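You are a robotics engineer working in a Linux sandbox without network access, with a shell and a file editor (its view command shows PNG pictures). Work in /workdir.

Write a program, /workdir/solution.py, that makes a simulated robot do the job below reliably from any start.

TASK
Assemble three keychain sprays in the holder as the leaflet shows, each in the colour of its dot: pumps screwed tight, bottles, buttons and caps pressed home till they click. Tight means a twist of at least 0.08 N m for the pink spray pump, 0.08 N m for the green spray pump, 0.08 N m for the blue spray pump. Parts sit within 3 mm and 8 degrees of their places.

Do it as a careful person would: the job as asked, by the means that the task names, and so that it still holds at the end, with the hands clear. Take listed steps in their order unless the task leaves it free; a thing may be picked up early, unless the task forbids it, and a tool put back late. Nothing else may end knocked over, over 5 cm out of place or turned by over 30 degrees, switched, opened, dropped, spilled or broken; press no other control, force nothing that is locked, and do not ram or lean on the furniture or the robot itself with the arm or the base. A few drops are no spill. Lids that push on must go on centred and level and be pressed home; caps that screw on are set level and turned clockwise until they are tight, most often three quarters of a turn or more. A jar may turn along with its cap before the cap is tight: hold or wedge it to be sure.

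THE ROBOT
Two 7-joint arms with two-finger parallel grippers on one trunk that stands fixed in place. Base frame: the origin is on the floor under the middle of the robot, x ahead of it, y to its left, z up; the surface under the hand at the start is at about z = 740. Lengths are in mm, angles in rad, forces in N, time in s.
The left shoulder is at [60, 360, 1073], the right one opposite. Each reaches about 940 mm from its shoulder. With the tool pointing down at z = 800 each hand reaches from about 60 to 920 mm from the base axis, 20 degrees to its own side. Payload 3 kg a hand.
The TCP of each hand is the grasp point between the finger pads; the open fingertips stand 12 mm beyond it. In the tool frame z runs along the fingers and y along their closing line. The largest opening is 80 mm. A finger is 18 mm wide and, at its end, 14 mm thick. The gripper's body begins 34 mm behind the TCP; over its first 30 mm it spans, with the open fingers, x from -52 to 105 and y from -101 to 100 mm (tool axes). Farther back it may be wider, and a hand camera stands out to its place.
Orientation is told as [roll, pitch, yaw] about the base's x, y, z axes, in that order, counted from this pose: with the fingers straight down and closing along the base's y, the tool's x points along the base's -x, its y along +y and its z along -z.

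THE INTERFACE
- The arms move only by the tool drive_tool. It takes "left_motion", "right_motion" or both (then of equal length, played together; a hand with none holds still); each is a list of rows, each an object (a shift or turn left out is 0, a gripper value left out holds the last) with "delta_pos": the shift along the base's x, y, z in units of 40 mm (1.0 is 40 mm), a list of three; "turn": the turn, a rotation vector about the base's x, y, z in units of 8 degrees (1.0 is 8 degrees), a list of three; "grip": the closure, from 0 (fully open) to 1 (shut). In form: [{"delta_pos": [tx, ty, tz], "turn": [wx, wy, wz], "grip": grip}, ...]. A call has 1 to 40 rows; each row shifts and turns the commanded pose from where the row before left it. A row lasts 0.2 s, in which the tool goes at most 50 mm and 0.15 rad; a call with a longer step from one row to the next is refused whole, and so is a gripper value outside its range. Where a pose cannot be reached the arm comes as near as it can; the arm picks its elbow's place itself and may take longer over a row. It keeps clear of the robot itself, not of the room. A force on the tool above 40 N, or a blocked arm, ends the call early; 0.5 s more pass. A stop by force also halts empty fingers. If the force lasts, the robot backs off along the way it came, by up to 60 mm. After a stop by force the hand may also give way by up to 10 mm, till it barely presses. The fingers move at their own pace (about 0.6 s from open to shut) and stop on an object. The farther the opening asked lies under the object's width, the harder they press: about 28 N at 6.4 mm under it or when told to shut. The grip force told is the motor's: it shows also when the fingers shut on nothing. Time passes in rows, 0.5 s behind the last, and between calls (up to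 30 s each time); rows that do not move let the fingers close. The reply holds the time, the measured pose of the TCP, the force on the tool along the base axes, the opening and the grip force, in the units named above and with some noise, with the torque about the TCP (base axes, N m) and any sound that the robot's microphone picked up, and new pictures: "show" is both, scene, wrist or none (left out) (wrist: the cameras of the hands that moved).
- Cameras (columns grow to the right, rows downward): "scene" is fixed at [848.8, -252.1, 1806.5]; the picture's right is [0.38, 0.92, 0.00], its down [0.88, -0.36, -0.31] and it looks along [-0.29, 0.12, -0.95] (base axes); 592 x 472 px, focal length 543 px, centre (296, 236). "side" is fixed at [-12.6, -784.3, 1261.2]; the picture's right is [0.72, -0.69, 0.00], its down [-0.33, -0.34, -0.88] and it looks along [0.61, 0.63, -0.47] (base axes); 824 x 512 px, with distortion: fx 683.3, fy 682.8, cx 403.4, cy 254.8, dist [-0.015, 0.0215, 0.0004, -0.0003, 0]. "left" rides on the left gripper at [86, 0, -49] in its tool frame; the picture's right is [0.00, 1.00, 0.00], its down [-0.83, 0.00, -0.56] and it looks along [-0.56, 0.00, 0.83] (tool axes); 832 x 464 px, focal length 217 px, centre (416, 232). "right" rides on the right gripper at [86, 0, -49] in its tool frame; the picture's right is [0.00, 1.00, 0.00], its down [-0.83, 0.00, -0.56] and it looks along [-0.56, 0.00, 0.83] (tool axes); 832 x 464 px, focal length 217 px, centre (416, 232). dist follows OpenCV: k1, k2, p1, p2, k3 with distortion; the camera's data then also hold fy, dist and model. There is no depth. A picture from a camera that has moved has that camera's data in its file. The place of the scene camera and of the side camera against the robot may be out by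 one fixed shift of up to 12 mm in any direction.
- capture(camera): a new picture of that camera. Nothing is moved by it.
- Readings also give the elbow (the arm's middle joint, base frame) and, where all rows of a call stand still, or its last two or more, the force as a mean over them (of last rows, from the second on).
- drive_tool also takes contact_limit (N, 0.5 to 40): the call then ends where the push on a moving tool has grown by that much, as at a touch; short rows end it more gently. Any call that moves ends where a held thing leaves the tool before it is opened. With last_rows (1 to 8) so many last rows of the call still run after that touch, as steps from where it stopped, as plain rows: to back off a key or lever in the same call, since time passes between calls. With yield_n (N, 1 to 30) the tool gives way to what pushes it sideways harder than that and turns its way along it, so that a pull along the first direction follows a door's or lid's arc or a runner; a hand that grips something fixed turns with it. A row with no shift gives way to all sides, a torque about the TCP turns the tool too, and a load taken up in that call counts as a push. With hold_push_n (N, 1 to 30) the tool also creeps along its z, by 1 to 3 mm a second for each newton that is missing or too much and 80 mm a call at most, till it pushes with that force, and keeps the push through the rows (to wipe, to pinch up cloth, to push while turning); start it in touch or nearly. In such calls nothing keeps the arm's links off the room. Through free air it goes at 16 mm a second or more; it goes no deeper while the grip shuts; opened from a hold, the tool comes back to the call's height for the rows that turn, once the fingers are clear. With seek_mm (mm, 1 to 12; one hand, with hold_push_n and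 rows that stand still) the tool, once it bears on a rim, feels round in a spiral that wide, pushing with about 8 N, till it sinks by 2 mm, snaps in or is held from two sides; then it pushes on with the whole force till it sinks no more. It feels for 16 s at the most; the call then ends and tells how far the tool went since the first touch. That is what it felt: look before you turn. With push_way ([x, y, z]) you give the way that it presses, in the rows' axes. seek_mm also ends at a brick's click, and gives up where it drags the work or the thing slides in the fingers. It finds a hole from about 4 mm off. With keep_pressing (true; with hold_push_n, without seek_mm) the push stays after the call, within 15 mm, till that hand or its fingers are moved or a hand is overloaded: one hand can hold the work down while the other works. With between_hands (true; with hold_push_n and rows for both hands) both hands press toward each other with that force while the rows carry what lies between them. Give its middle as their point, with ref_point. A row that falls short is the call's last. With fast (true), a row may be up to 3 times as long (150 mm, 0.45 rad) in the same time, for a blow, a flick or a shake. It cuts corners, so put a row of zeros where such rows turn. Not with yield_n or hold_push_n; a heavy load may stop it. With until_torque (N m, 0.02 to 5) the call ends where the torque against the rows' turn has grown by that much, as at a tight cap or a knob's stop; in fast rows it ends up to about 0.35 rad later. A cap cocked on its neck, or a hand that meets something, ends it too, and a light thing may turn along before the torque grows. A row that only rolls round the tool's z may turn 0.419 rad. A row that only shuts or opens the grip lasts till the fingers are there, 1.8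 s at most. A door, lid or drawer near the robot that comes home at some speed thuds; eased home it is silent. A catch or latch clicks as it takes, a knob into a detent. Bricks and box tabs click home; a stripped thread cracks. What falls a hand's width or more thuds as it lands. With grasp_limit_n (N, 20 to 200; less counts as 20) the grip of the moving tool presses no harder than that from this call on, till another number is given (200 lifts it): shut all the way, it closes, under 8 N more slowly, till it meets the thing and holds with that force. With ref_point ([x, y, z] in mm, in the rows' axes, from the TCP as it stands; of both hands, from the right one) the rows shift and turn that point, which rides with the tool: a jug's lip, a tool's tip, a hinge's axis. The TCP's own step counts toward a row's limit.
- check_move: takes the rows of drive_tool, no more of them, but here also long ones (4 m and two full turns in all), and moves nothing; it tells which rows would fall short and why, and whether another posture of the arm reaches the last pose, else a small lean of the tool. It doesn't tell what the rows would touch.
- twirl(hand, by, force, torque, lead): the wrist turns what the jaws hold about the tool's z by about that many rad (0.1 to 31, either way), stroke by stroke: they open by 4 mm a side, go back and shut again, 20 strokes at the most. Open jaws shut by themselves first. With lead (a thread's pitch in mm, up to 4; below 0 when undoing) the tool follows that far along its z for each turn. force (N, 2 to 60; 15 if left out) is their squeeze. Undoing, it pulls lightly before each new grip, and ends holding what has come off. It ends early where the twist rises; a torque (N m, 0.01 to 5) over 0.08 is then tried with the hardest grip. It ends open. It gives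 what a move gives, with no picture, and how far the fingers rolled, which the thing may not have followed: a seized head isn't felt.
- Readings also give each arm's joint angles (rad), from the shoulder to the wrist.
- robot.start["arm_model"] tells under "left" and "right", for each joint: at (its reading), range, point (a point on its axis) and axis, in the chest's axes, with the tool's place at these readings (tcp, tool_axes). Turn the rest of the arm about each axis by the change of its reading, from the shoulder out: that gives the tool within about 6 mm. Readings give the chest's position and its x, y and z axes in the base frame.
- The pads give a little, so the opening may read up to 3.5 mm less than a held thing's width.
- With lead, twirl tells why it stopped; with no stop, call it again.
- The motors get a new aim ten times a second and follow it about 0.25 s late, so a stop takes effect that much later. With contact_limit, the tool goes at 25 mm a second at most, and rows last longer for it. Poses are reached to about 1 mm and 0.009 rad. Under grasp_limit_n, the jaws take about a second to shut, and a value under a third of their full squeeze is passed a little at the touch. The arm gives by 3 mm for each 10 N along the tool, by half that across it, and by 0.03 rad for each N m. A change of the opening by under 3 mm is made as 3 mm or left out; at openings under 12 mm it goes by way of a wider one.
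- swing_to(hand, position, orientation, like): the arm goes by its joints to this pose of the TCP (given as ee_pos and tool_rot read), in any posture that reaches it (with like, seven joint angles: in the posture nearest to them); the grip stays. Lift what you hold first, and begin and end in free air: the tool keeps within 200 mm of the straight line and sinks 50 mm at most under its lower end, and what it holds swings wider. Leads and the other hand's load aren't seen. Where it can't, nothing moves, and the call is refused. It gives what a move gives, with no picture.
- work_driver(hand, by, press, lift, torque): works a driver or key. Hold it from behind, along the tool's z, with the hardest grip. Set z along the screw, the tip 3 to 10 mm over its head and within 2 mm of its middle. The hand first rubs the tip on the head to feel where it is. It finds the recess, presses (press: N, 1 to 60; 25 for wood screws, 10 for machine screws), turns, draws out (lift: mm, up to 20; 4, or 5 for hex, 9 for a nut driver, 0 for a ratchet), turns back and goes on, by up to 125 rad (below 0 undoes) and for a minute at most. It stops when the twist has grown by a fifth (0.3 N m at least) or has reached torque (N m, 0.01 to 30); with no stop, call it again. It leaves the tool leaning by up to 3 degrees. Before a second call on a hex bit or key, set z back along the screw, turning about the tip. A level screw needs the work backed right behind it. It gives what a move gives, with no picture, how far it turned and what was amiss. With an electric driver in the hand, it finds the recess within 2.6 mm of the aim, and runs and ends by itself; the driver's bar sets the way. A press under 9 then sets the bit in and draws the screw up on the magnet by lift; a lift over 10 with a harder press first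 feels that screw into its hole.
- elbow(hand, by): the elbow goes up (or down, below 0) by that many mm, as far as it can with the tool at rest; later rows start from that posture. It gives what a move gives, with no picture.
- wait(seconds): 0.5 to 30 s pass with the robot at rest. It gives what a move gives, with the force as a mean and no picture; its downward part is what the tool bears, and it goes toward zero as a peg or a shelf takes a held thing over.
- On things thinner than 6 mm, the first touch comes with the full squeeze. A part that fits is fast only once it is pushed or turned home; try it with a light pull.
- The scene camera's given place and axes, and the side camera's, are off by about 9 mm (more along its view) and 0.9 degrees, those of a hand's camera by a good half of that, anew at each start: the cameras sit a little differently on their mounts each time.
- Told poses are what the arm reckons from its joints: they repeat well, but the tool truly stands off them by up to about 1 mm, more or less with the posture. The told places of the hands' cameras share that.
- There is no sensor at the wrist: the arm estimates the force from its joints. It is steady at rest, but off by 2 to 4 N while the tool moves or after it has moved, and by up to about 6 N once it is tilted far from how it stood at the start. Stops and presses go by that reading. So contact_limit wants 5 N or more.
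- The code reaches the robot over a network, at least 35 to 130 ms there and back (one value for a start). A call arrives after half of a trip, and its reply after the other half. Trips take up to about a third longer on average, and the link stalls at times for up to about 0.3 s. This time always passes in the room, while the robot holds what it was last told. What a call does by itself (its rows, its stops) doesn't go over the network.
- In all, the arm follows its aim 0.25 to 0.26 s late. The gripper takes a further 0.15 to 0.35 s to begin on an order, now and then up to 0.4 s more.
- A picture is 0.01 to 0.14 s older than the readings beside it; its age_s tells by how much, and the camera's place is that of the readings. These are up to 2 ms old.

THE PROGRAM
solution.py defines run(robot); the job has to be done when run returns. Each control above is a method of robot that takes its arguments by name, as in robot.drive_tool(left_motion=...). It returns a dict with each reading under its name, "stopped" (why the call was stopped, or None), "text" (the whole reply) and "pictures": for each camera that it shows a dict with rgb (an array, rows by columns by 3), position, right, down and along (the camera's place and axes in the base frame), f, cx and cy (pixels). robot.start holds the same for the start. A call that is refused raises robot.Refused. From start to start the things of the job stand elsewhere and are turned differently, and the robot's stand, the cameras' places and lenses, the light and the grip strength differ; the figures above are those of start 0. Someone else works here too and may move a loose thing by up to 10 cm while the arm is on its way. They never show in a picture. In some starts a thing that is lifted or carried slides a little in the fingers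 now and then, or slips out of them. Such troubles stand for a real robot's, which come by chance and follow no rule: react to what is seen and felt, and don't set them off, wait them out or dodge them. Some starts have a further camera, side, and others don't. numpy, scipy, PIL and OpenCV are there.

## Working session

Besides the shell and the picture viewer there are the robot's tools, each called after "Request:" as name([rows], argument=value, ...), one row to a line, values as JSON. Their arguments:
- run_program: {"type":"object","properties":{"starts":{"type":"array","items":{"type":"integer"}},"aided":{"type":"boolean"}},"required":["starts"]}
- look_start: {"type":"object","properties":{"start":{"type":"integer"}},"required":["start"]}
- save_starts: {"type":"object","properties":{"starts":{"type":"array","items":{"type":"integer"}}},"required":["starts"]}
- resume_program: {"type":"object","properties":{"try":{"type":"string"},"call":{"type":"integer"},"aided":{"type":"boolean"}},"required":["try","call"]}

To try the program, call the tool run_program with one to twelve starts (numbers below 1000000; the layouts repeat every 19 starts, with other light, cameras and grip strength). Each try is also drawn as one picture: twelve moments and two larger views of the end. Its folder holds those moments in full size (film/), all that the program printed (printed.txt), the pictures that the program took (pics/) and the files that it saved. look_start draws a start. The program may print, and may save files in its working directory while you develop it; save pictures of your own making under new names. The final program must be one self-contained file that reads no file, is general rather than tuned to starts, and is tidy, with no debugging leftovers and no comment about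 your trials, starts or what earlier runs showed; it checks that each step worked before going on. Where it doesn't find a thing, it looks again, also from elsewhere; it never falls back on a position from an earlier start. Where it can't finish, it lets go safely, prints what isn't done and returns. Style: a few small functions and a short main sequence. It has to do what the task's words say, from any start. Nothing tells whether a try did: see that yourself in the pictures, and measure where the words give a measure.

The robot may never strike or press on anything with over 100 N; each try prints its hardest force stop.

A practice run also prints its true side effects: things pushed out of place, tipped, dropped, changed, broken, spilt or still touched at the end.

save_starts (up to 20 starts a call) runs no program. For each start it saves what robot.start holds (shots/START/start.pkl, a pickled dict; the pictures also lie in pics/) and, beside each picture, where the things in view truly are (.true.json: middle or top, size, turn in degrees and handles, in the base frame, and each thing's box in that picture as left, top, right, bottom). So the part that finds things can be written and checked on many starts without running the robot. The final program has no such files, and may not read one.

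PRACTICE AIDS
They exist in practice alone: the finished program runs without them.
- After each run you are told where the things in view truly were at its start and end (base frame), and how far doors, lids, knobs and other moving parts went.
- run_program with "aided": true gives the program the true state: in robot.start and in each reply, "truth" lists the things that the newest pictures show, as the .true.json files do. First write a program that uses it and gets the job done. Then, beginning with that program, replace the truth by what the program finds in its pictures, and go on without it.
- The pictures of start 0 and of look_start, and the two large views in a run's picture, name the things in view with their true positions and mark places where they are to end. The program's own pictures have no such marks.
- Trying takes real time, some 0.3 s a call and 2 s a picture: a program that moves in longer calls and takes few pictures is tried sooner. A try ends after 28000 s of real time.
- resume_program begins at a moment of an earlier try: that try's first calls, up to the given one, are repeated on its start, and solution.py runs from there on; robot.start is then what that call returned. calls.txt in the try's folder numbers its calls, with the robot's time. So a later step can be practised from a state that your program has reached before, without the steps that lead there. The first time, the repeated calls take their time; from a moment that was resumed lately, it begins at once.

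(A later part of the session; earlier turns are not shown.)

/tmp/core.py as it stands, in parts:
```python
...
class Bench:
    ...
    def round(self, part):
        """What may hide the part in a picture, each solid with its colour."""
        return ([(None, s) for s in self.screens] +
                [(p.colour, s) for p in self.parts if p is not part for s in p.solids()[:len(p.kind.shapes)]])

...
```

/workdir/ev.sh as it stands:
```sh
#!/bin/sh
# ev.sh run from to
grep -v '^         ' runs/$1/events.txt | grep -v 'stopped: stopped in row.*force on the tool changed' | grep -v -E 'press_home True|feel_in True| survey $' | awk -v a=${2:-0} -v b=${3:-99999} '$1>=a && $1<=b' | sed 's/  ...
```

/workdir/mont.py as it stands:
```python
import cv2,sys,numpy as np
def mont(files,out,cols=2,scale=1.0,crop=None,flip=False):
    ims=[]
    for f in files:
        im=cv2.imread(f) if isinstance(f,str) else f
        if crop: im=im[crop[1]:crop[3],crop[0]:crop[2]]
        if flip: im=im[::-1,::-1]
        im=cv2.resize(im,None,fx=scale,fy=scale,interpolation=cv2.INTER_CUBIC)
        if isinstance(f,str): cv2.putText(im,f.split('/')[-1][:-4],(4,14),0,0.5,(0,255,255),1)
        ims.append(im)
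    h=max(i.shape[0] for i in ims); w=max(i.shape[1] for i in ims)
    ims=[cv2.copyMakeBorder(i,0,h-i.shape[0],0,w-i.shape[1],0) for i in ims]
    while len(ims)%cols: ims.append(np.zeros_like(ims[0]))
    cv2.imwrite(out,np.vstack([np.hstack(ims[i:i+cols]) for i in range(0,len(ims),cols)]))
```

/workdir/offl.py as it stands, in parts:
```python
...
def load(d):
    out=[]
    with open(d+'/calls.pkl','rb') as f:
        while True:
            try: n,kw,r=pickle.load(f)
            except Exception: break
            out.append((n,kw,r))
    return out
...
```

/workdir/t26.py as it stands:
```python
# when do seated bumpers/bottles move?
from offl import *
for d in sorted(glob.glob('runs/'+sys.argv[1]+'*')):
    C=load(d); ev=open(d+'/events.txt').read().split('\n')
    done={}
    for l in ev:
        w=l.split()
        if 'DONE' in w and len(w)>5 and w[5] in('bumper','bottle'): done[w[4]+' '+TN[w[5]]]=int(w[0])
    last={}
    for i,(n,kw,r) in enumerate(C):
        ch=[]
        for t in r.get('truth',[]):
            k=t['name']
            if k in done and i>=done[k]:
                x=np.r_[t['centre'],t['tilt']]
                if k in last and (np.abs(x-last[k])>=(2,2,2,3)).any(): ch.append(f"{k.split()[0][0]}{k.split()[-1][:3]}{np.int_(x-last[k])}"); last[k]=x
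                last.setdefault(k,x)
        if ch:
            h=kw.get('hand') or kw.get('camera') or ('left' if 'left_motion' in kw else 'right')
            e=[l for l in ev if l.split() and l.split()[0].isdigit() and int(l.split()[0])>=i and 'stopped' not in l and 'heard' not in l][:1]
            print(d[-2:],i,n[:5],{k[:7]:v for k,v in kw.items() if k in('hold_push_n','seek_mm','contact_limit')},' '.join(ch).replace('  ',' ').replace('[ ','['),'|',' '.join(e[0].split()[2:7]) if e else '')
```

Request:
run_program(starts=[59,60,61,62,63,65,66,68,69,70,71,74], aided=true)

```text
start 59: the program ran to its end; ended at 1150 s after 704 calls; force stops 0; side effects: none; picture: runs/015_start59/film.png
truly, at the start (base frame, mm): pink bottle bumper middle [667.0, 210.0, 759.0], turned -160.0 degrees; pink key ring collar middle [543.0, 301.0, 762.0], turned -180.0 degrees; green bottle bumper middle [628.0, 371.0, 756.0], turned 85.0 degrees; green key ring collar middle [543.0, 161.0, 762.0], turned -180.0 degrees; blue bottle bumper middle [468.0, 42.0, 757.0], turned -170.0 degrees; blue key ring collar middle [543.0, 231.0, 762.0], turned -180.0 degrees; pink mini bottle middle [725.0, -63.0, 765.0], turned -176.0 degrees; pink spray pump middle [665.0, -508.0, 751.0], turned 125.0 degrees; pink spray button middle [775.0, -402.0, 746.0], turned -128.0 degrees; pink dust cap middle [656.0, -280.0, 760.0], turned -43.0 degrees; green mini bottle middle [617.0, 300.0, 765.0], turned -173.0 degrees; green spray pump middle [739.0, -450.0, 752.0], turned 164.0 degrees; green spray button middle [668.0, -218.0, 754.0], turned 13.0 degrees; green dust cap middle [531.0, -455.0, 752.0], turned -161.0 degrees; blue mini bottle middle [745.0,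 172.0, 765.0], turned 167.0 degrees; blue spray pump middle [498.0, -175.0, 760.0], turned -56.0 degrees
truly, at the end (base frame, mm): pink bottle bumper middle [641.0, 37.0, 769.0], turned -90.0 degrees; pink key ring collar middle [629.0, 37.0, 830.0], turned -180.0 degrees; green bottle bumper middle [641.0, -44.0, 769.0], turned 90.0 degrees; green key ring collar middle [629.0, -44.0, 830.0], turned 179.0 degrees; blue bottle bumper middle [641.0, -123.0, 769.0], turned -180.0 degrees; blue key ring collar middle [630.0, -123.0, 830.0], turned -180.0 degrees; pink mini bottle middle [641.0, 37.0, 802.0], turned -90.0 degrees; pink spray pump middle [641.0, 37.0, 814.0], turned 99.0 degrees; pink spray button middle [641.0, 37.0, 861.0], turned -87.0 degrees; pink dust cap middle [641.0, 37.0, 860.0], turned -45.0 degrees; green mini bottle middle [641.0, -44.0, 802.0], turned 180.0 degrees; green spray pump middle [641.0, -44.0, 814.0], turned -93.0 degrees; green spray button middle [641.0, -44.0, 861.0], turned -98.0 degrees; green dust cap middle [641.0, -44.0, 860.0], turned -161.0 degrees; blue mini bottle middle [641.0, -123.0, 802.0], turned -180.0 degrees; blue spray pump middle [641.0, -123.0, 814.0], turned -94.0 degrees
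calls 704 t 1149.9

start 60: the program ran to its end; ended at 1300 s after 786 calls; force stops 0; side effects: none; picture: runs/015_start60/film.png
truly, at the start (base frame, mm): pink bottle bumper middle [489.0, 89.0, 759.0], turned 56.0 degrees; pink key ring collar middle [493.0, 401.0, 762.0], turned -180.0 degrees; green bottle bumper middle [616.0, 413.0, 759.0], turned -76.0 degrees; green key ring collar middle [493.0, 261.0, 762.0], turned -180.0 degrees; blue bottle bumper middle [713.0, 391.0, 759.0], turned -139.0 degrees; blue key ring collar middle [493.0, 331.0, 762.0], turned -180.0 degrees; pink mini bottle middle [706.0, 208.0, 765.0], turned -90.0 degrees; pink spray pump middle [468.0, -99.0, 760.0], turned 40.0 degrees; pink spray button middle [522.0, -246.0, 754.0], turned 99.0 degrees; pink dust cap middle [526.0, -122.0, 760.0], turned 78.0 degrees; green mini bottle middle [438.0, 264.0, 765.0], turned -73.0 degrees; green spray pump middle [701.0, 58.0, 760.0], turned 110.0 degrees; green spray button middle [570.0, -102.0, 754.0], turned -165.0 degrees; green dust cap middle [432.0, 74.0, 760.0], turned -27.0 degrees; blue mini bottle middle [646.0, 257.0, 765.0], turned 102.0 degrees; blue spray pump middle [605.0, -354.0, 752.0], turned 115.0 degrees
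truly, at the end (base frame, mm): pink bottle bumper middle [591.0, 136.0, 769.0], turned 90.0 degrees; pink key ring collar middle [580.0, 137.0, 830.0], turned 180.0 degrees; green bottle bumper middle [591.0, 56.0, 769.0], turned -90.0 degrees; green key ring collar middle [578.0, 55.0, 829.0], turned -180.0 degrees; blue bottle bumper middle [591.0, -24.0, 769.0], turned -89.0 degrees; blue key ring collar middle [580.0, -24.0, 830.0], turned -179.0 degrees; pink mini bottle middle [591.0, 136.0, 802.0], turned 90.0 degrees; pink spray pump middle [591.0, 136.0, 814.0], turned -61.0 degrees; pink spray button middle [591.0, 136.0, 861.0], turned -90.0 degrees; pink dust cap middle [591.0, 136.0, 860.0], turned 77.0 degrees; green mini bottle middle [591.0, 56.0, 802.0], turned -180.0 degrees; green spray pump middle [591.0, 56.0, 814.0], turned -92.0 degrees; green spray button middle [591.0, 56.0, 861.0], turned -88.0 degrees; green dust cap middle [591.0, 56.0, 860.0], turned -27.0 degrees; blue mini bottle middle [591.0, -24.0, 802.0], turned -179.0 degrees; blue spray pump middle [591.0, -24.0, 814.0], turned -88.0 degrees
Trouble: the pink button slipped out of the hand
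calls 786 t 1300.1

start 61: the program ran to its end; ended at 1396 s after 858 calls; force stops 0; side effects: none; picture: runs/015_start61/film.png
truly, at the start (base frame, mm): pink bottle bumper middle [464.0, 511.0, 758.0], turned -178.0 degrees; pink key ring collar middle [443.0, 451.0, 762.0], turned 180.0 degrees; green bottle bumper middle [630.0, 373.0, 759.0], turned -89.0 degrees; green key ring collar middle [443.0, 311.0, 762.0], turned -180.0 degrees; blue bottle bumper middle [640.0, 293.0, 759.0], turned -100.0 degrees; blue key ring collar middle [443.0, 381.0, 762.0], turned 180.0 degrees; pink mini bottle middle [358.0, 404.0, 761.0], turned -180.0 degrees; pink spray pump middle [634.0, -297.0, 760.0], turned 74.0 degrees; pink spray button middle [376.0, 31.0, 754.0], turned -47.0 degrees; pink dust cap middle [468.0, -321.0, 751.0], turned -10.0 degrees; green mini bottle middle [403.0, 497.0, 765.0], turned -39.0 degrees; green spray pump middle [428.0, -127.0, 760.0], turned 154.0 degrees; green spray button middle [639.0, -31.0, 754.0], turned 52.0 degrees; green dust cap middle [528.0, -129.0, 760.0], turned -40.0 degrees; blue mini bottle middle [617.0, 220.0, 765.0], turned -116.0 degrees; blue spray pump middle [465.0, -2.0, 764.0], turned 161.0 degrees
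truly, at the end (base frame, mm): pink bottle bumper middle [541.0, 186.0, 769.0], turned -90.0 degrees; pink key ring collar middle [530.0, 185.0, 830.0], turned 179.0 degrees; green bottle bumper middle [541.0, 106.0, 769.0], turned -90.0 degrees; green key ring collar middle [528.0, 106.0, 830.0], turned -180.0 degrees; blue bottle bumper middle [539.0, 25.0, 769.0], turned -90.0 degrees; blue key ring collar middle [527.0, 24.0, 830.0], turned -177.0 degrees; pink mini bottle middle [541.0, 186.0, 802.0], turned 90.0 degrees; pink spray pump middle [541.0, 186.0, 814.0], turned -71.0 degrees; pink spray button middle [541.0, 186.0, 861.0], turned -90.0 degrees; pink dust cap middle [541.0, 186.0, 860.0], turned 135.0 degrees; green mini bottle middle [541.0, 106.0, 802.0], turned -179.0 degrees; green spray pump middle [541.0, 106.0, 814.0], turned -91.0 degrees; green dust cap middle [540.0, 106.0, 860.0], turned -60.0 degrees; blue mini bottle middle [539.0, 25.0, 802.0], turned 180.0 degrees; blue spray pump middle [539.0, 25.0, 814.0], turned 93.0 degrees; blue spray button middle [539.0, 25.0, 861.0], turned -90.0 degrees
calls 858 t 1395.8

start 62: the program ran to its end; ended at 1219 s after 722 calls; force stops 0; side effects: none; picture: runs/015_start62/film.png
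truly, at the start (base frame, mm): pink bottle bumper middle [628.0, 72.0, 759.0], turned 20.0 degrees; pink key ring collar middle [443.0, 351.0, 762.0], turned 180.0 degrees; green bottle bumper middle [423.0, 79.0, 759.0], turned 52.0 degrees; green key ring collar middle [443.0, 211.0, 762.0], turned -180.0 degrees; blue bottle bumper middle [614.0, -42.0, 759.0], turned -107.0 degrees; blue key ring collar middle [443.0, 281.0, 762.0], turned 180.0 degrees; pink mini bottle middle [409.0, 144.0, 765.0], turned -65.0 degrees; pink spray pump middle [496.0, -277.0, 758.0], turned 0.0 degrees; pink spray button middle [447.0, -71.0, 754.0], turned -26.0 degrees; pink dust cap middle [449.0, -137.0, 760.0], turned 41.0 degrees; green mini bottle middle [639.0, 158.0, 765.0], turned 11.0 degrees; green spray pump middle [567.0, -173.0, 760.0], turned -88.0 degrees; green spray button middle [448.0, -281.0, 754.0], turned -137.0 degrees; green dust cap middle [498.0, -175.0, 760.0], turned -179.0 degrees; blue mini bottle middle [504.0, 194.0, 765.0], turned -164.0 degrees; blue spray pump middle [399.0, -78.0, 760.0], turned -144.0 degrees
truly, at the end (base frame, mm): pink bottle bumper middle [523.0, 86.0, 769.0], turned 92.0 degrees; pink key ring collar middle [510.0, 86.0, 830.0], turned 180.0 degrees; green bottle bumper middle [524.0, 6.0, 769.0], turned 92.0 degrees; green key ring collar middle [513.0, 6.0, 830.0], turned -177.0 degrees; blue bottle bumper middle [526.0, -75.0, 769.0], turned -179.0 degrees; blue key ring collar middle [515.0, -69.0, 830.0], turned 157.0 degrees; pink mini bottle middle [523.0, 86.0, 802.0], turned 92.0 degrees; pink spray pump middle [523.0, 86.0, 814.0], turned -145.0 degrees; pink spray button middle [523.0, 86.0, 861.0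], turned -81.0 degrees; pink dust cap middle [523.0, 86.0, 860.0], turned 44.0 degrees; green mini bottle middle [524.0, 6.0, 802.0], turned -88.0 degrees; green spray pump middle [524.0, 6.0, 814.0], turned -85.0 degrees; green spray button middle [524.0, 6.0, 861.0], turned -88.0 degrees; green dust cap middle [524.0, 6.0, 860.0], turned -178.0 degrees; blue mini bottle middle [526.0, -75.0, 802.0], turned -179.0 degrees; blue spray pump middle [526.0, -75.0, 814.0], turned -99.0 degrees
Trouble: the left arm has no free way
Trouble: the left arm has no free way
calls 722 t 1219.0

start 63: the program ran to its end; ended at 1349 s after 817 calls; force stops 0; side effects: none; picture: runs/015_start63/film.png
truly, at the start (base frame, mm): pink bottle bumper middle [556.0, -6.0, 759.0], turned 37.0 degrees; pink key ring collar middle [543.0, 301.0, 762.0], turned -180.0 degrees; green bottle bumper middle [640.0, 197.0, 759.0], turned -64.0 degrees; green key ring collar middle [543.0, 161.0, 762.0], turned -180.0 degrees; blue bottle bumper middle [710.0, 49.0, 759.0], turned 171.0 degrees; blue key ring collar middle [543.0, 231.0, 762.0], turned -180.0 degrees; pink mini bottle middle [664.0, 310.0, 765.0], turned -29.0 degrees; pink spray pump middle [473.0, -258.0, 751.0], turned -154.0 degrees; pink spray button middle [754.0, -147.0, 754.0], turned 137.0 degrees; pink dust cap middle [482.0, 53.0, 760.0], turned 77.0 degrees; green mini bottle middle [745.0, -24.0, 765.0], turned -176.0 degrees; green spray pump middle [664.0, -216.0, 760.0], turned -167.0 degrees; green spray button middle [496.0, -122.0, 754.0], turned -62.0 degrees; green dust cap middle [559.0, -206.0, 760.0], turned 72.0 degrees; blue mini bottle middle [736.0, 330.0, 765.0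], turned 64.0 degrees; blue spray pump middle [508.0, -408.0, 760.0], turned 32.0 degrees
truly, at the end (base frame, mm): pink bottle bumper middle [641.0, 34.0, 769.0], turned 0.0 degrees; pink key ring collar middle [630.0, 33.0, 830.0], turned -180.0 degrees; green bottle bumper middle [640.0, -46.0, 769.0], turned 0.0 degrees; green key ring collar middle [627.0, -46.0, 829.0], turned 180.0 degrees; blue bottle bumper middle [640.0, -126.0, 769.0], turned 180.0 degrees; blue key ring collar middle [627.0, -126.0, 829.0], turned 180.0 degrees; pink mini bottle middle [641.0, 34.0, 802.0], turned 90.0 degrees; pink spray pump middle [641.0, 34.0, 814.0], turned -146.0 degrees; pink spray button middle [641.0, 34.0, 861.0], turned -92.0 degrees; pink dust cap middle [641.0, 34.0, 860.0], turned 77.0 degrees; green mini bottle middle [640.0, -46.0, 802.0], turned 180.0 degrees; green spray pump middle [640.0, -46.0, 814.0], turned -93.0 degrees; green spray button middle [640.0, -46.0, 861.0], turned -92.0 degrees; green dust cap middle [640.0, -46.0, 860.0], turned 71.0 degrees; blue mini bottle middle [640.0, -126.0, 802.0], turned 180.0 degrees; blue spray pump middle [640.0, -126.0, 814.0], turned -93.0 degrees
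Trouble: the fingers missed the blue cap
Trouble: the green bumper slipped out of the hand
calls 817 t 1348.7

start 65: the program ran to its end; ended at 1164 s after 719 calls; force stops 0; side effects: none; picture: runs/015_start65/film.png
truly, at the start (base frame, mm): pink bottle bumper middle [727.0, 143.0, 759.0], turned 105.0 degrees; pink key ring collar middle [543.0, 301.0, 762.0], turned -180.0 degrees; green bottle bumper middle [689.0, 270.0, 759.0], turned -15.0 degrees; green key ring collar middle [543.0, 161.0, 762.0], turned -180.0 degrees; blue bottle bumper middle [739.0, -120.0, 759.0], turned 155.0 degrees; blue key ring collar middle [543.0, 231.0, 762.0], turned -180.0 degrees; pink mini bottle middle [478.0, 104.0, 765.0], turned 177.0 degrees; pink spray pump middle [630.0, -436.0, 760.0], turned -85.0 degrees; pink spray button middle [540.0, -195.0, 754.0], turned -9.0 degrees; pink dust cap middle [744.0, -172.0, 760.0], turned 5.0 degrees; green mini bottle middle [482.0, 323.0, 765.0], turned -164.0 degrees; green spray pump middle [549.0, -49.0, 760.0], turned 101.0 degrees; green spray button middle [554.0, -268.0, 754.0], turned 94.0 degrees; green dust cap middle [562.0, -401.0, 760.0], turned 30.0 degrees; blue mini bottle middle [804.0, 304.0, 757.0], turned -17.0 degrees; blue spray pump middle [459.0, -273.0, 751.0], turned -171.0 degrees
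truly, at the end (base frame, mm): pink bottle bumper middle [642.0, 36.0, 769.0], turned 180.0 degrees; pink key ring collar middle [628.0, 36.0, 829.0], turned 180.0 degrees; green bottle bumper middle [641.0, -44.0, 769.0], turned -89.0 degrees; green key ring collar middle [629.0, -44.0, 830.0], turned -177.0 degrees; blue bottle bumper middle [641.0, -123.0, 769.0], turned 90.0 degrees; blue key ring collar middle [628.0, -123.0, 829.0], turned 179.0 degrees; pink mini bottle middle [642.0, 36.0, 802.0], turned 90.0 degrees; pink spray pump middle [642.0, 36.0, 814.0], turned -86.0 degrees; pink spray button middle [641.0, 36.0, 861.0], turned -90.0 degrees; pink dust cap middle [641.0, 36.0, 860.0], turned 5.0 degrees; green mini bottle middle [641.0, -44.0, 802.0], turned -179.0 degrees; green spray pump middle [641.0, -44.0, 814.0], turned -95.0 degrees; green spray button middle [641.0, -44.0, 861.0], turned -90.0 degrees; green dust cap middle [641.0, -44.0, 860.0], turned 29.0 degrees; blue mini bottle middle [641.0, -123.0, 802.0], turned -90.0 degrees; blue spray pump middle [641.0, -123.0, 814.0], turned -180.0 degrees
calls 719 t 1163.6

start 66: the program ran to its end; ended at 1260 s after 775 calls; force stops 0; side effects: none; picture: runs/015_start66/film.png
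truly, at the start (base frame, mm): pink bottle bumper middle [476.0, 415.0, 757.0], turned -174.0 degrees; pink key ring collar middle [493.0, 351.0, 762.0], turned -180.0 degrees; green bottle bumper middle [676.0, 267.0, 759.0], turned -84.0 degrees; green key ring collar middle [493.0, 211.0, 762.0], turned -180.0 degrees; blue bottle bumper middle [657.0, 184.0, 759.0], turned -37.0 degrees; blue key ring collar middle [493.0, 281.0, 762.0], turned -180.0 degrees; pink mini bottle middle [452.0, -31.0, 765.0], turned -137.0 degrees; pink spray pump middle [707.0, -102.0, 760.0], turned 75.0 degrees; pink spray button middle [651.0, -60.0, 754.0], turned 175.0 degrees; pink dust cap middle [443.0, -341.0, 760.0], turned -54.0 degrees; green mini bottle middle [666.0, 35.0, 765.0], turned 32.0 degrees; green spray pump middle [706.0, -34.0, 763.0], turned -172.0 degrees; green spray button middle [541.0, -366.0, 754.0], turned 175.0 degrees; green dust cap middle [662.0, -123.0, 760.0], turned -98.0 degrees; blue mini bottle middle [458.0, 99.0, 765.0], turned 51.0 degrees; blue spray pump middle [362.0, -149.0, 752.0], turned 23.0 degrees
truly, at the end (base frame, mm): pink bottle bumper middle [591.0, 86.0, 769.0], turned -180.0 degrees; pink key ring collar middle [579.0, 87.0, 830.0], turned 180.0 degrees; green bottle bumper middle [591.0, 6.0, 769.0], turned 1.0 degrees; green key ring collar middle [580.0, 6.0, 830.0], turned -179.0 degrees; blue bottle bumper middle [591.0, -74.0, 769.0], turned -90.0 degrees; blue key ring collar middle [579.0, -75.0, 830.0], turned -180.0 degrees; pink mini bottle middle [591.0, 87.0, 802.0], turned -90.0 degrees; pink spray pump middle [591.0, 87.0, 814.0], turned -87.0 degrees; pink spray button middle [591.0, 87.0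, 861.0], turned -90.0 degrees; pink dust cap middle [591.0, 87.0, 860.0], turned -54.0 degrees; green mini bottle middle [591.0, 6.0, 802.0], turned -179.0 degrees; green spray pump middle [591.0, 6.0, 814.0], turned -90.0 degrees; green spray button middle [591.0, 6.0, 861.0], turned -89.0 degrees; green dust cap middle [591.0, 6.0, 860.0], turned -96.0 degrees; blue mini bottle middle [591.0, -74.0, 802.0], turned -180.0 degrees; blue spray pump middle [591.0, -74.0, 814.0], turned 93.0 degrees
Trouble: the green bumper is not where it was
calls 775 t 1259.5

start 68: the program ran to its end; ended at 1244 s after 737 calls; force stops 0; side effects: none; picture: runs/015_start68/film.png
truly, at the start (base frame, mm): pink bottle bumper middle [771.0, 453.0, 759.0], turned -17.0 degrees; pink key ring collar middle [593.0, 401.0, 762.0], turned 180.0 degrees; green bottle bumper middle [567.0, 137.0, 759.0], turned -7.0 degrees; green key ring collar middle [593.0, 261.0, 762.0], turned -180.0 degrees; blue bottle bumper middle [811.0, 352.0, 759.0], turned -63.0 degrees; blue key ring collar middle [593.0, 331.0, 762.0], turned -180.0 degrees; pink mini bottle middle [526.0, 242.0, 765.0], turned 179.0 degrees; pink spray pump middle [485.0, -307.0, 751.0], turned -161.0 degrees; pink spray button middle [626.0, 33.0, 754.0], turned -36.0 degrees; pink dust cap middle [595.0, 67.0, 760.0], turned 8.0 degrees; green mini bottle middle [746.0, 271.0, 765.0], turned -157.0 degrees; green spray pump middle [714.0, -402.0, 751.0], turned -138.0 degrees; green spray button middle [813.0, -117.0, 754.0], turned -57.0 degrees; green dust cap middle [557.0, -133.0, 760.0], turned -117.0 degrees; blue mini bottle middle [773.0, 90.0, 765.0], turned 144.0 degrees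; blue spray pump middle [636.0, -163.0, 760.0], turned 152.0 degrees
truly, at the end (base frame, mm): pink bottle bumper middle [691.0, 136.0, 769.0], turned 0.0 degrees; pink key ring collar middle [678.0, 135.0, 829.0], turned -180.0 degrees; green bottle bumper middle [691.0, 56.0, 769.0], turned -1.0 degrees; green key ring collar middle [679.0, 56.0, 830.0], turned 180.0 degrees; blue bottle bumper middle [691.0, -24.0, 769.0], turned -89.0 degrees; blue key ring collar middle [679.0, -24.0, 830.0], turned -178.0 degrees; pink mini bottle middle [691.0, 136.0, 802.0], turned 90.0 degrees; pink spray pump middle [691.0, 136.0, 814.0], turned 35.0 degrees; pink spray button middle [691.0, 136.0, 861.0], turned -88.0 degrees; pink dust cap middle [691.0, 136.0, 860.0], turned 5.0 degrees; green mini bottle middle [691.0, 56.0, 802.0], turned 179.0 degrees; green spray pump middle [691.0, 56.0, 814.0], turned 148.0 degrees; green spray button middle [691.0, 56.0, 861.0], turned -91.0 degrees; green dust cap middle [691.0, 56.0, 860.0], turned -116.0 degrees; blue mini bottle middle [691.0, -24.0, 802.0], turned -179.0 degrees; blue spray pump middle [691.0, -24.0, 814.0], turned -91.0 degrees
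calls 737 t 1244.1

start 69: the program ran to its end; ended at 1322 s after 791 calls; force stops 0; side effects: none; picture: runs/015_start69/film.png
truly, at the start (base frame, mm): pink bottle bumper middle [547.0, 420.0, 756.0], turned 95.0 degrees; pink key ring collar middle [543.0, 351.0, 762.0], turned -180.0 degrees; green bottle bumper middle [552.0, 120.0, 759.0], turned -33.0 degrees; green key ring collar middle [543.0, 211.0, 762.0], turned -180.0 degrees; blue bottle bumper middle [719.0, -14.0, 759.0], turned 79.0 degrees; blue key ring collar middle [543.0, 281.0, 762.0], turned -180.0 degrees; pink mini bottle middle [710.0, 276.0, 765.0], turned -49.0 degrees; pink spray pump middle [652.0, -419.0, 751.0], turned -92.0 degrees; pink spray button middle [451.0, -375.0, 746.0], turned -138.0 degrees; pink dust cap middle [485.0, 84.0, 760.0], turned -44.0 degrees; green mini bottle middle [620.0, 366.0, 765.0], turned -51.0 degrees; green spray pump middle [560.0, 37.0, 760.0], turned 138.0 degrees; green spray button middle [665.0, -160.0, 754.0], turned -126.0 degrees; green dust cap middle [567.0, -235.0, 760.0], turned -84.0 degrees; blue mini bottle middle [774.0, 382.0, 763.0], turned 0.0 degrees; blue spray pump middle [600.0, -150.0, 760.0], turned 102.0 degrees
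truly, at the end (base frame, mm): pink bottle bumper middle [641.0, 86.0, 769.0], turned 90.0 degrees; pink key ring collar middle [629.0, 87.0, 830.0], turned 176.0 degrees; green bottle bumper middle [641.0, 7.0, 769.0], turned 1.0 degrees; green key ring collar middle [628.0, 7.0, 830.0], turned -179.0 degrees; blue bottle bumper middle [641.0, -73.0, 769.0], turned 1.0 degrees; blue key ring collar middle [629.0, -74.0, 830.0], turned -180.0 degrees; pink mini bottle middle [641.0, 86.0, 802.0], turned 90.0 degrees; pink spray pump middle [641.0, 86.0, 814.0], turned 28.0 degrees; pink spray button middle [641.0, 86.0, 861.0], turned -89.0 degrees; pink dust cap middle [641.0, 86.0, 860.0], turned -44.0 degrees; green mini bottle middle [641.0, 7.0, 802.0], turned -178.0 degrees; green spray pump middle [641.0, 7.0, 814.0], turned 90.0 degrees; green spray button middle [641.0, 7.0, 861.0], turned -89.0 degrees; green dust cap middle [641.0, 7.0, 860.0], turned -85.0 degrees; blue mini bottle middle [641.0, -73.0, 802.0], turned -180.0 degrees; blue spray pump middle [641.0, -73.0, 814.0], turned -92.0 degrees
Trouble: the green cap slipped out of the hand
calls 791 t 1321.8

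start 70: the program ran to its end; ended at 1169 s after 703 calls; force stops 0; side effects: none; picture: runs/015_start70/film.png
truly, at the start (base frame, mm): pink bottle bumper middle [622.0, 389.0, 759.0], turned -158.0 degrees; pink key ring collar middle [443.0, 351.0, 762.0], turned -180.0 degrees; green bottle bumper middle [583.0, 276.0, 759.0], turned 15.0 degrees; green key ring collar middle [443.0, 211.0, 762.0], turned -180.0 degrees; blue bottle bumper middle [642.0, 115.0, 759.0], turned -13.0 degrees; blue key ring collar middle [443.0, 281.0, 762.0], turned -180.0 degrees; pink mini bottle middle [658.0, 23.0, 765.0], turned 22.0 degrees; pink spray pump middle [387.0, -152.0, 760.0], turned 151.0 degrees; pink spray button middle [585.0, -198.0, 754.0], turned 144.0 degrees; pink dust cap middle [493.0, -304.0, 760.0], turned -19.0 degrees; green mini bottle middle [368.0, 316.0, 764.0], turned -180.0 degrees; green spray pump middle [394.0, -398.0, 760.0], turned -167.0 degrees; green spray button middle [565.0, -367.0, 754.0], turned -95.0 degrees; green dust cap middle [625.0, -123.0, 760.0], turned 151.0 degrees; blue mini bottle middle [511.0, 224.0, 765.0], turned -102.0 degrees; blue spray pump middle [521.0, -388.0, 760.0], turned -140.0 degrees
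truly, at the end (base frame, mm): pink bottle bumper middle [542.0, 85.0, 769.0], turned -90.0 degrees; pink key ring collar middle [529.0, 85.0, 829.0], turned 179.0 degrees; green bottle bumper middle [542.0, 5.0, 769.0], turned 1.0 degrees; green key ring collar middle [529.0, 4.0, 830.0], turned -175.0 degrees; blue bottle bumper middle [541.0, -75.0, 769.0], turned 1.0 degrees; blue key ring collar middle [529.0, -76.0, 830.0], turned -178.0 degrees; pink mini bottle middle [542.0, 85.0, 802.0], turned 89.0 degrees; pink spray pump middle [542.0, 85.0, 814.0], turned -91.0 degrees; pink spray button middle [542.0, 85.0, 861.0], turned -91.0 degrees; pink dust cap middle [542.0, 85.0, 860.0], turned -21.0 degrees; green mini bottle middle [542.0, 5.0, 802.0], turned -179.0 degrees; green spray pump middle [542.0, 5.0, 814.0], turned -96.0 degrees; green spray button middle [542.0, 5.0, 861.0], turned -90.0 degrees; green dust cap middle [542.0, 5.0, 860.0], turned 150.0 degrees; blue mini bottle middle [541.0, -75.0, 802.0], turned -179.0 degrees; blue spray pump middle [541.0, -75.0, 814.0], turned -88.0 degrees
calls 703 t 1168.9

start 71: the program ran to its end; ended at 2601 s after 1815 calls; force stops 8, the hardest at 40 N; side effects: none; picture: runs/015_start71/film.png
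truly, at the start (base frame, mm): pink bottle bumper middle [465.0, 40.0, 757.0], turned -162.0 degrees; pink key ring collar middle [543.0, 351.0, 762.0], turned 180.0 degrees; green bottle bumper middle [561.0, 75.0, 759.0], turned -9.0 degrees; green key ring collar middle [543.0, 211.0, 762.0], turned -180.0 degrees; blue bottle bumper middle [740.0, 113.0, 759.0], turned 24.0 degrees; blue key ring collar middle [543.0, 281.0, 762.0], turned -180.0 degrees; pink mini bottle middle [481.0, 393.0, 765.0], turned 165.0 degrees; pink spray pump middle [532.0, -104.0, 760.0], turned 114.0 degrees; pink spray button middle [493.0, -150.0, 754.0], turned 108.0 degrees; pink dust cap middle [776.0, -314.0, 752.0], turned 137.0 degrees; green mini bottle middle [655.0, 414.0, 764.0], turned 90.0 degrees; green spray pump middle [570.0, -197.0, 760.0], turned 14.0 degrees; green spray button middle [615.0, -304.0, 754.0], turned 61.0 degrees; green dust cap middle [690.0, -376.0, 760.0], turned -159.0 degrees; blue mini bottle middle [565.0, 420.0, 762.0], turned 91.0 degrees; blue spray pump middle [478.0, -266.0, 752.0], turned -37.0 degrees
truly, at the end (base frame, mm): pink bottle bumper middle [641.0, 86.0, 769.0], turned -90.0 degrees; pink key ring collar middle [629.0, 86.0, 830.0], turned 179.0 degrees; green bottle bumper middle [642.0, 6.0, 769.0], turned 0.0 degrees; green key ring collar middle [678.0, 319.0, 750.0], turned -121.0 degrees; blue bottle bumper middle [642.0, -73.0, 769.0], turned 0.0 degrees; blue key ring collar middle [629.0, -73.0, 830.0], turned 179.0 degrees; pink mini bottle middle [641.0, 86.0, 802.0], turned 90.0 degrees; pink spray pump middle [532.0, -102.0, 760.0], turned 92.0 degrees; pink spray button middle [493.0, -150.0, 754.0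], turned 108.0 degrees; pink dust cap middle [776.0, -314.0, 752.0], turned 137.0 degrees; green mini bottle middle [642.0, 6.0, 802.0], turned 180.0 degrees; green spray pump middle [528.0, -159.0, 759.0], turned -27.0 degrees; green spray button middle [615.0, -304.0, 754.0], turned 61.0 degrees; green dust cap middle [631.0, 247.0, 760.0], turned -156.0 degrees; blue mini bottle middle [642.0, -73.0, 802.0], turned 180.0 degrees; blue spray pump middle [511.0, -294.0, 760.0], turned -126.0 degrees
Trouble: the green collar slipped out of the hand
Trouble: the left arm was stopped on its way
Trouble: the green collar could not be brought upright
Trouble: the green collar could not be brought upright
Trouble: the green collar could not be brought upright
Trouble: the green collar could not be brought upright
Trouble: the green collar could not be brought upright
Trouble: the green collar could not be brought upright
Trouble: the green collar could not be brought upright
Trouble: the green collar could not be brought upright
Trouble: the green collar slipped out of the hand
Trouble: the green collar could not be brought upright
Trouble: the green collar slipped out of the hand
 ~~~~~~~~~^^^^^^^^^^^^^^^^^^^^^^^^^^^^^^^^^^^
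  File "solution.py", line 909, in view_from
    return arm.look()
           ~~~~~~~~^^
  File "solution.py", line 1679, in _look2
    v=_look(arm); f=_sys._getframe(1); tags=[]; part=None
  File "solution.py", line 462, in look
    view = View(self.robot.capture(camera=self.name)['pictures'][self.name], self.white)
                ~~~~~~~~~~~~~~~~~~^^^^^^^^^^^^^^^^^^
  File "solution.py", line 1647, in call
    if s.t > 2600: raise RuntimeError('dev time limit')
                   ^^^^^^^^^^^^^^^^^^^^^^^^^^^^^^^^^^^^
RuntimeError: dev time limit

calls 1816 t 2600.7

start 74: the program ran to its end; ended at 1305 s after 792 calls; force stops 0; side effects: none; picture: runs/015_start74/film.png
truly, at the start (base frame, mm): pink bottle bumper middle [823.0, 265.0, 757.0], turned 174.0 degrees; pink key ring collar middle [593.0, 351.0, 762.0], turned -180.0 degrees; green bottle bumper middle [520.0, 176.0, 758.0], turned 123.0 degrees; green key ring collar middle [593.0, 211.0, 762.0], turned -180.0 degrees; blue bottle bumper middle [515.0, 279.0, 757.0], turned 109.0 degrees; blue key ring collar middle [593.0, 281.0, 762.0], turned -180.0 degrees; pink mini bottle middle [675.0, 191.0, 765.0], turned -32.0 degrees; pink spray pump middle [561.0, -82.0, 760.0], turned 92.0 degrees; pink spray button middle [592.0, -235.0, 754.0], turned -87.0 degrees; pink dust cap middle [638.0, -234.0, 760.0], turned 6.0 degrees; green mini bottle middle [725.0, 338.0, 765.0], turned 73.0 degrees; green spray pump middle [761.0, 121.0, 760.0], turned 160.0 degrees; green spray button middle [776.0, -157.0, 754.0], turned -177.0 degrees; green dust cap middle [749.0, -12.0, 760.0], turned 165.0 degrees; blue mini bottle middle [835.0, 341.0, 761.0], turned 0.0 degrees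; blue spray pump middle [740.0, -324.0, 760.0], turned -175.0 degrees
truly, at the end (base frame, mm): pink bottle bumper middle [692.0, 92.0, 769.0], turned -180.0 degrees; pink key ring collar middle [679.0, 91.0, 829.0], turned -179.0 degrees; green bottle bumper middle [692.0, 12.0, 769.0], turned 91.0 degrees; green key ring collar middle [679.0, 12.0, 829.0], turned -179.0 degrees; blue bottle bumper middle [693.0, -69.0, 769.0], turned -180.0 degrees; blue key ring collar middle [681.0, -69.0, 830.0], turned 179.0 degrees; pink mini bottle middle [692.0, 92.0, 802.0], turned 91.0 degrees; pink spray pump middle [692.0, 92.0, 814.0], turned -92.0 degrees; pink spray button middle [692.0, 92.0, 861.0], turned -92.0 degrees; pink dust cap middle [692.0, 92.0, 860.0], turned 6.0 degrees; green mini bottle middle [692.0, 12.0, 802.0], turned -180.0 degrees; green spray pump middle [692.0, 12.0, 814.0], turned 28.0 degrees; green spray button middle [692.0, 12.0, 861.0], turned -92.0 degrees; green dust cap middle [692.0, 12.0, 860.0], turned 165.0 degrees; blue mini bottle middle [693.0, -69.0, 802.0], turned -180.0 degrees; blue spray pump middle [693.0, -69.0, 814.0], turned -89.0 degrees
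Trouble: the fingers missed the blue pump
calls 792 t 1304.8
```

```bash
cd /workdir; export OMP_NUM_THREADS=1 OPENBLAS_NUM_THREADS=1; python3 t26.py 015_start62 | cut -c1-200; ./ev.sh 015_start62 | grep -E 'collar|TROUBLE|False' | cut -c1-130; python3 - <<'EOF'
from offl import *
C=load('runs/015_start62'); last=None
for i,(n,kw,r) in enumerate(C):
    for t in r.get('truth',[]):
        if t['name']=='blue key ring collar':
            x=(t['centre'],round(t['yaw']),t['tilt'])
            if last is None or abs((x[1]-last[1]+180)%360-180)>2: print(i,n,{k:v for k,v in kw.items() if 'motion' not in k and k not in('like',)},x); last=x
EOF
```

```text
62 98 drive {'hold_pu': 8, 'seek_mm': 4} pbum[-10  3  0  0] | feel_in True [-7.8 2.8 -0.5]
62 124 drive {'hold_pu': 8, 'seek_mm': 4} pbum[0 -5 0 0] gbum[-4 -5 0 0] | feel_in True [-7.4 -5.8 -0.0]
62 512 drive {'contact': 6} gbot[-2 0 1 1] | lower green pump over 3.8
62 585 drive {'contact': 6} gbot[2 0 -1 -1] | lower green button over 1.1
 229 373 TROUBLE the left arm has no free way
 231 373 TROUBLE the left arm has no free way
 287 458 TROUBLE the left arm has no free way
 292 464 TROUBLE the left arm has no free way
 295 465 TROUBLE the left arm has no free way
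 295 465 TROUBLE the left arm finds no place to look from
 356 555 inspect pink collar left share 0.70 err [-1.1 0.0 0.4] tilt 0/0 yaw -179/180.0 
 365 568 take pink collar left fit cost 0.4 w 24.8 
 367 570 measure_hold pink collar left share 0.64 d(tool) [0.0 0.0 0.0] [0.0 0.0 0.0] err [0.0 -0.1 -0.1] tilt 0/0 yaw -179/-179.0
 370 575 lower pink collar over -0.4 F [-1.3 1.7 2.4] 
 373 577 fit_part DONE pink collar err [-0.6 -0.1 -0.1] tilt 0/0 yaw -178/-179.0 
 380 587 inspect green collar left share 0.75 err [-1.4 0.2 0.0] tilt 0/0 yaw -179/-180.0 
 389 599 take green collar left fit cost 0.4 w 24.8 
 392 602 measure_hold green collar left share 0.65 d(tool) [0.0 0.0 0.0] [0.0 0.0 0.0] err [-1.1 0.0 -0.1] tilt 0/1 yaw -179/-179.
 395 608 lower green collar over -0.7 F [-0.5 0.5 0.9] 
 398 610 fit_part DONE green collar err [-1.2 -0.4 -0.1] tilt 0/0 yaw -179/-178.0 
 405 620 inspect blue collar left share 0.71 err [-1.2 -0.0 -0.0] tilt 0/0 yaw -178/180.0 
 414 633 take blue collar left fit cost 0.4 w 24.8 
 417 636 measure_hold blue collar left share 0.64 d(tool) [0.0 0.0 0.0] [0.0 0.0 0.0] err [-0.3 -0.1 -0.4] tilt 0/1 yaw -179/-180.
 420 642 lower blue collar over -0.2 F [-0.5 0.3 1.3] 
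 423 644 fit_part DONE blue collar err [-2.3 -5.8 -0.1] tilt 0/0 yaw -178/155.0 
0 start {} ([443.0, 281.0, 762.0], 180, 0)
418 swing_to {'hand': 'left', 'position': [525.6941479953844, -74.50735022664742, 866.8132045707248], 'orientation': [1.734723475976807e-18, 0.0, 0.025919517418565304]} ([516.0, -69.0, 858.0], 154, 1)
561 twirl {'hand': 'left', 'by': 31, 'force': 20, 'torque': 0.14, 'lead': 3} ([515.0, -69.0, 830.0], 158, 0)
```

```bash
cd /workdir && ./ev.sh 015_start71 330 700 | cut -c1-130 | head -70
```

```text
 330 486 measure_hold pink collar left share 0.65 d(tool) [0.0 0.0 0.0] [0.0 0.0 0.0] err [0.6 -0.0 -1.4] tilt 0/0 yaw -180/179.0 
 333 491 lower pink collar over -1.2 F [-1.2 -0.3 2.1] 
 336 493 fit_part DONE pink collar err [-0.5 0.7 -0.3] tilt 0/0 yaw -180/179.0 
 343 503 inspect green collar left share 0.54 err [0.0 0.6 -0.6] tilt 0/0 yaw -178/-180.0 
 352 516 TROUBLE the green collar slipped out of the hand
 353 516 stopped: stopped (left hand): the held thing left the tool; the commanded pose 
 354 517 TROUBLE the left arm was stopped on its way
 392 579 inspect blue collar left share 0.60 err [-0.2 0.7 -0.8] tilt 0/0 yaw -178/180.0 
 401 592 take blue collar left fit cost 0.4 w 25.0 
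 405 597 measure_hold blue collar left share 0.61 d(tool) [0.0 0.0 0.0] [0.0 0.0 0.0] err [0.6 0.3 -1.6] tilt 0/0 yaw -180/179.0 
 408 602 lower blue collar over -0.8 F [-1.3 -1.4 6.3] 
 411 605 fit_part DONE blue collar err [-0.4 0.5 -0.3] tilt 0/0 yaw 180/179.0 
 419 617 inspect green collar left share 0.62 err [-1.3 1.5 0.2] tilt 0/0 yaw 123/122.0 
 427 629 take green collar left move cost 2.6 w 24.6 
 431 636 lower green collar over -0.1 F [-1.1 -1.0 1.1] 
 433 638 set_down left 
 439 646 inspect green collar left share 0.53 err [-0.9 0.5 0.2] tilt 0/0 yaw -174/-177.0 
 447 656 take green collar left move cost 2.7 w 23.7 
 451 662 lower green collar over -0.1 F [-0.5 -1.1 2.5] 
 453 664 set_down left 
 459 672 inspect green collar left share 0.52 err [-0.8 1.0 0.2] tilt 0/0 yaw -165/-171.0 
 467 682 take green collar left move cost 2.5 w 23.7 
 471 688 lower green collar over -0.1 F [-1.1 0.6 0.0] 
 473 690 set_down left 
 479 698 inspect green collar left share 0.52 err [0.1 0.7 0.2] tilt 0/0 yaw -156/-158.0 
 487 709 take green collar left move cost 2.7 w 23.0 
 491 714 lower green collar over -0.6 F [-0.9 -0.7 1.8] 
 493 716 set_down left 
 499 724 inspect green collar left share 0.56 err [-0.9 0.8 0.2] tilt 0/0 yaw -146/-150.0 
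 507 734 take green collar left move cost 2.5 w 24.3 
 511 740 lower green collar over 0.1 F [-1.7 -0.4 0.7] 
 513 742 set_down left 
 513 742 TROUBLE the green collar could not be brought upright
 552 806 inspect green collar left share 0.55 err [-0.5 0.2 0.2] tilt 0/0 yaw -145/-148.0 
 560 817 take green collar left move cost 2.6 w 24.3 
 564 822 lower green collar over 0.1 F [-0.4 -0.1 3.2] 
 566 825 set_down left 
 572 833 inspect green collar left share 0.62 err [-0.4 1.0 0.2] tilt 0/0 yaw -164/-165.0 
 580 845 take green collar left move cost 2.6 w 23.0 
 584 850 lower green collar over -0.1 F [-1.7 1.0 4.0] 
 586 852 set_down left 
 592 860 inspect green collar left share 0.57 err [-0.4 1.0 0.2] tilt 0/0 yaw -161/-164.0 
 600 870 take green collar left move cost 2.6 w 23.0 
 604 875 lower green collar over -0.3 F [-0.8 1.8 2.9] 
 606 877 set_down left 
 612 885 inspect green collar left share 0.52 err [-0.1 1.2 0.2] tilt 0/0 yaw -161/-164.0 
 620 896 take green collar left move cost 2.6 w 23.0 
 624 901 lower green collar over 0.1 F [0.0 0.8 2.9] 
 626 903 set_down left 
 632 911 inspect green collar left share 0.49 err [-0.6 0.9 0.2] tilt 0/0 yaw -154/-158.0 
 640 921 take green collar left move cost 2.6 w 23.7 
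 644 926 lower green collar over 0.2 F [-1.8 0.2 3.3] 
 646 928 set_down left 
 646 928 TROUBLE the green collar could not be brought upright
 685 994 inspect green collar left share 0.57 err [-0.4 0.7 0.2] tilt 0/0 yaw -153/-156.0 
 693 1006 take green collar left move cost 2.6 w 24.6 
 697 1011 lower green collar over -0.2 F [-0.2 -2.6 0.6] 
 698 1011 stopped: stopped in row 1 (left hand): the force on the tool passed its limit a
 699 1013 set_down left 
```

```bash
cd /workdir && export OMP_NUM_THREADS=1 OPENBLAS_NUM_THREADS=1; python3 cl.py 015_start71 345 357 "green collar" | cut -c1-190; echo; python3 cl.py 015_start71 690 699 "green collar" | cut -c1-190; grep -c 'passed its limit' runs/015_start71/events.txt; grep -B1 'passed its limit' runs/015_start71/events.txt | grep -v '^--' | cut -c1-90 | head -20;  echo; python3 cl.py 015_start62 95 100 "pink bumper" | cut -c1-190; python3 cl.py 015_start62 121 125 "green bumper"| cut -c1-190; python3 - <<'EOF'
from offl import *
C=load('runs/015_start62')
for i in (98,124): print([l for l in C[i][2]['text'].split('\n') if not l.startswith(('left_','right_','chest','time','truth'))][:3])
EOF
```

```text
345 swing l to [554 213 812] [-0 0 -69] -> [554.6 212.3 812.5] [-0 0 -69] F[-1 -0 0] w39.4 T[543 211 762] t0 y-180.0
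346 swing l to [555 212 814] [0 -0 2] -> [556.5 212.5 814.3] [0 0 2] F[-1 1 2] w39.4 T[543 211 762] t0 y-180.0
347 capture left
348 drive l 1r [-0.8 -0.7 -11.9] -> [554.9 211.4 803.1] [0 0 1] F[-1 -2 1] w39.4 T[543 211 762] t0 y-180.0
349 drive l 7r [0.8 0.4 -33.7] contact=7 -> [556 211.9 768.8] [-0 -0 1] F[-1 0 1] w39.4 T[543 211 762] t0 y-180.0
350 drive l 1r grip 0 grasp_l=200 -> [556.2 212.3 768.9] [0 -0 1] F[-1 0 0] w25.0 T[543 212 763] t1 y-180.0
351 drive l 2r [-0.5 -0.5 14.5] -> [555.2 211.8 783.3] [0 0 1] F[-1 -0 -0] w25.0 T[541 211 777] t1 y-180.0
352 drive l 4r [0.5 -0 50.1] -> [555.6 211.5 833 ] [-0 0 1] F[-1 1 0] w16.6 T[538 224 762] t29 y132.0
353 swing l to [507 330 963] [-3 0 0] -> [555.6 211.5 833.1] [-0 0 1] F[-1 0 -0] w0.0 T[526 229 750] t0 y122.0 STOP
354 swing l to [556 212 833] [-0 0 1] -> [555.6 211.5 833 ] [-0 0 1] F[-1 1 0] w0.0 T[526 229 750] t0 y122.0
355 drive l 1r grip 80 grasp_l=200 -> [555.6 211.5 833 ] [-0 0 1] F[-1 1 -0] w80.0 T[526 229 750] t0 y122.0
356 swing l to [582 317 966] [0 -0 0] -> [582.7 315.8 966 ] [-0 0 0] F[0 -0 1] w80.0 T[526 229 750] t0 y122.0
357 capture left

690 drive l 7r [-0.4 0.6 -33 ] contact=7 -> [686.2 328.1 760.6] [-0 1 -110] F[-2 0 1] w58.9 T[676 321 750] t0 y-156.0 STOP
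691 drive l 1r grip 0 grasp_l=200 -> [686.3 328.1 760.5] [-0 1 -110] F[-3 -0 1] w24.6 T[675 321 751] t0 y-156.0
692 drive l 1r [0.4 -0.3 13.7] -> [685.8 327.8 773.9] [0 1 -110] F[-1 0 1] w24.6 T[675 321 764] t0 y-156.0
693 drive l 4r [0.9 -0 50.3] -> [687.5 327.9 823.9] [0 1 -110] F[-1 2 -0] w24.6 T[676 321 814] t0 y-156.0
694 swing l to [687 328 816] [0 1 -110] -> [687.7 327.9 816.2] [0 1 -110] F[-1 -0 1] w24.6 T[676 321 806] t0 y-156.0
695 drive l 2r [-0.4 -0.4 -35.6] -> [686.7 327.2 780.7] [0 1 -110] F[-2 -2 2] w24.6 T[675 320 771] t0 y-156.0
696 drive l 2r [0.6 0.3 -8.1] contact=6 -> [687.9 327.9 771.7] [-0 1 -110] F[-2 -0 2] w24.6 T[676 321 762] t0 y-156.0
697 drive l 7r [-0.6 -0.4 -12.6] contact=6 -> [687.4 327 760.4] [0 1 -110] F[-0 -3 1] w24.6 T[676 320 751] t0 y-156.0
698 drive l 1r grip 37 grasp_l=200 -> [687.1 326.9 760.2] [0 1 -110] F[-1 -2 0] w36.8 T[676 320 750] t0 y-156.0 STOP
699 drive l 2r [-0.2 -0.5 45 ] -> [686.5 326.8 805.1] [0 1 -110] F[-2 0 0] w36.8 T[676 320 750] t0 y-156.0
8
 697   1011 lower green collar over -0.2 F [-0.2 -2.6 0.6] 
 698   1011       stopped: stopped in row 1 (left hand): the force on the tool passed its 
 737   1062 lower green collar over 0.1 F [-1.9 -0.6 4.0] 
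 738   1062       stopped: stopped in row 1 (left hand): the force on the tool passed its 
 910   1297 lower green collar over 0.1 F [-0.6 1.3 2.9] 
 911   1297       stopped: stopped in row 1 (left hand): the force on the tool passed its 
1084   1553 inspect green collar left share 0.55 err [-1.0 0.1 0.2] tilt 0/0 yaw -162/-164
1089   1558       stopped: stopped in row 7 (left hand): the force on the tool passed its 
1382   1977 lower green collar over -0.1 F [-0.8 -1.0 2.8] 
1383   1977       stopped: stopped in row 1 (left hand): the force on the tool passed its 
1402   2002 lower green collar over -0.2 F [-0.5 0.5 2.7] 
1403   2002       stopped: stopped in row 1 (left hand): the force on the tool passed its 
1483   2119 inspect green collar left share 0.55 err [-0.2 1.1 0.2] tilt 0/0 yaw -144/-148
1489   2126       stopped: stopped in row 1 (left hand): the force on the tool passed its 
1495   2135 lower green collar over 0.0 F [0.0 1.2 4.2] 
1496   2135       stopped: stopped in row 1 (left hand): the force on the tool passed its 

95 swing l to [535 7 803] [-0 -0 -87] -> [535.9 7.7 803.5] [0 0 -87] F[-0 1 -0] w38.5 T[533 87 769] t0 y93.0
96 drive l 2r [-0.6 -0.2 -9 ] contact=6 -> [534.7 7 794.6] [0 0 -87] F[-1 2 1] w38.5 T[533 87 769] t0 y93.0
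97 drive l 9r [0.6 0.5 -17.1] contact=6 -> [536.4 7.4 788.3] [0 0 -87] F[0 1 2] w38.5 T[533 87 769] t0 y93.0 STOP
98 drive l 3r [0 0 0] hold_pu=8 seek_mm=4 -> [527.5 10.3 782 ] [0 -0 -86] F[3 2 10] w38.5 T[523 90 769] t0 y94.0
99 drive l 1r grip 50 grasp_l=200 -> [527.5 10.3 782 ] [0 -0 -86] F[-0 2 0] w50.5 T[523 90 769] t0 y94.0
100 drive l 3r [0 0 50] -> [525.6 10.9 826.5] [-0 0 -86] F[-0 1 -0] w50.5 T[523 90 769] t0 y94.0
121 swing r to [533 -69 805] [0 -0 94] -> [533 -69 805.2] [-0 0 94] F[-2 2 -2] w38.5 T[528 11 769] t0 y94.0
122 drive r 2r [0.4 0.1 -9.4] contact=6 -> [533.2 -69.3 795.6] [-0 0 94] F[0 2 -0] w38.5 T[528 11 769] t0 y94.0
123 drive r 9r [0.2 0.4 -16.8] contact=6 -> [533.5 -69.3 790 ] [-0 0 94] F[-2 1 -2] w38.5 T[528 11 769] t0 y94.0 STOP
124 drive r 3r [0 0 0] hold_pu=8 seek_mm=4 -> [526 -74.7 783.8] [-0 0 92] F[7 -6 8] w38.5 T[524 6 769] t0 y92.0
125 drive r 1r grip 50 grasp_l=200 -> [526 -74.8 783.8] [-0 0 92] F[-0 1 0] w50.5 T[524 6 769] t0 y92.0
["left joints allow a turn about the tool's z of: [3.491, -3.491]", 'the left tool went since the first touch: [-8.7, 3.0, 0.0]']
["right joints allow a turn about the tool's z of: [3.84, -3.316]", 'the right tool went since the first touch: [-7.7, -5.4, 0.1]']
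```

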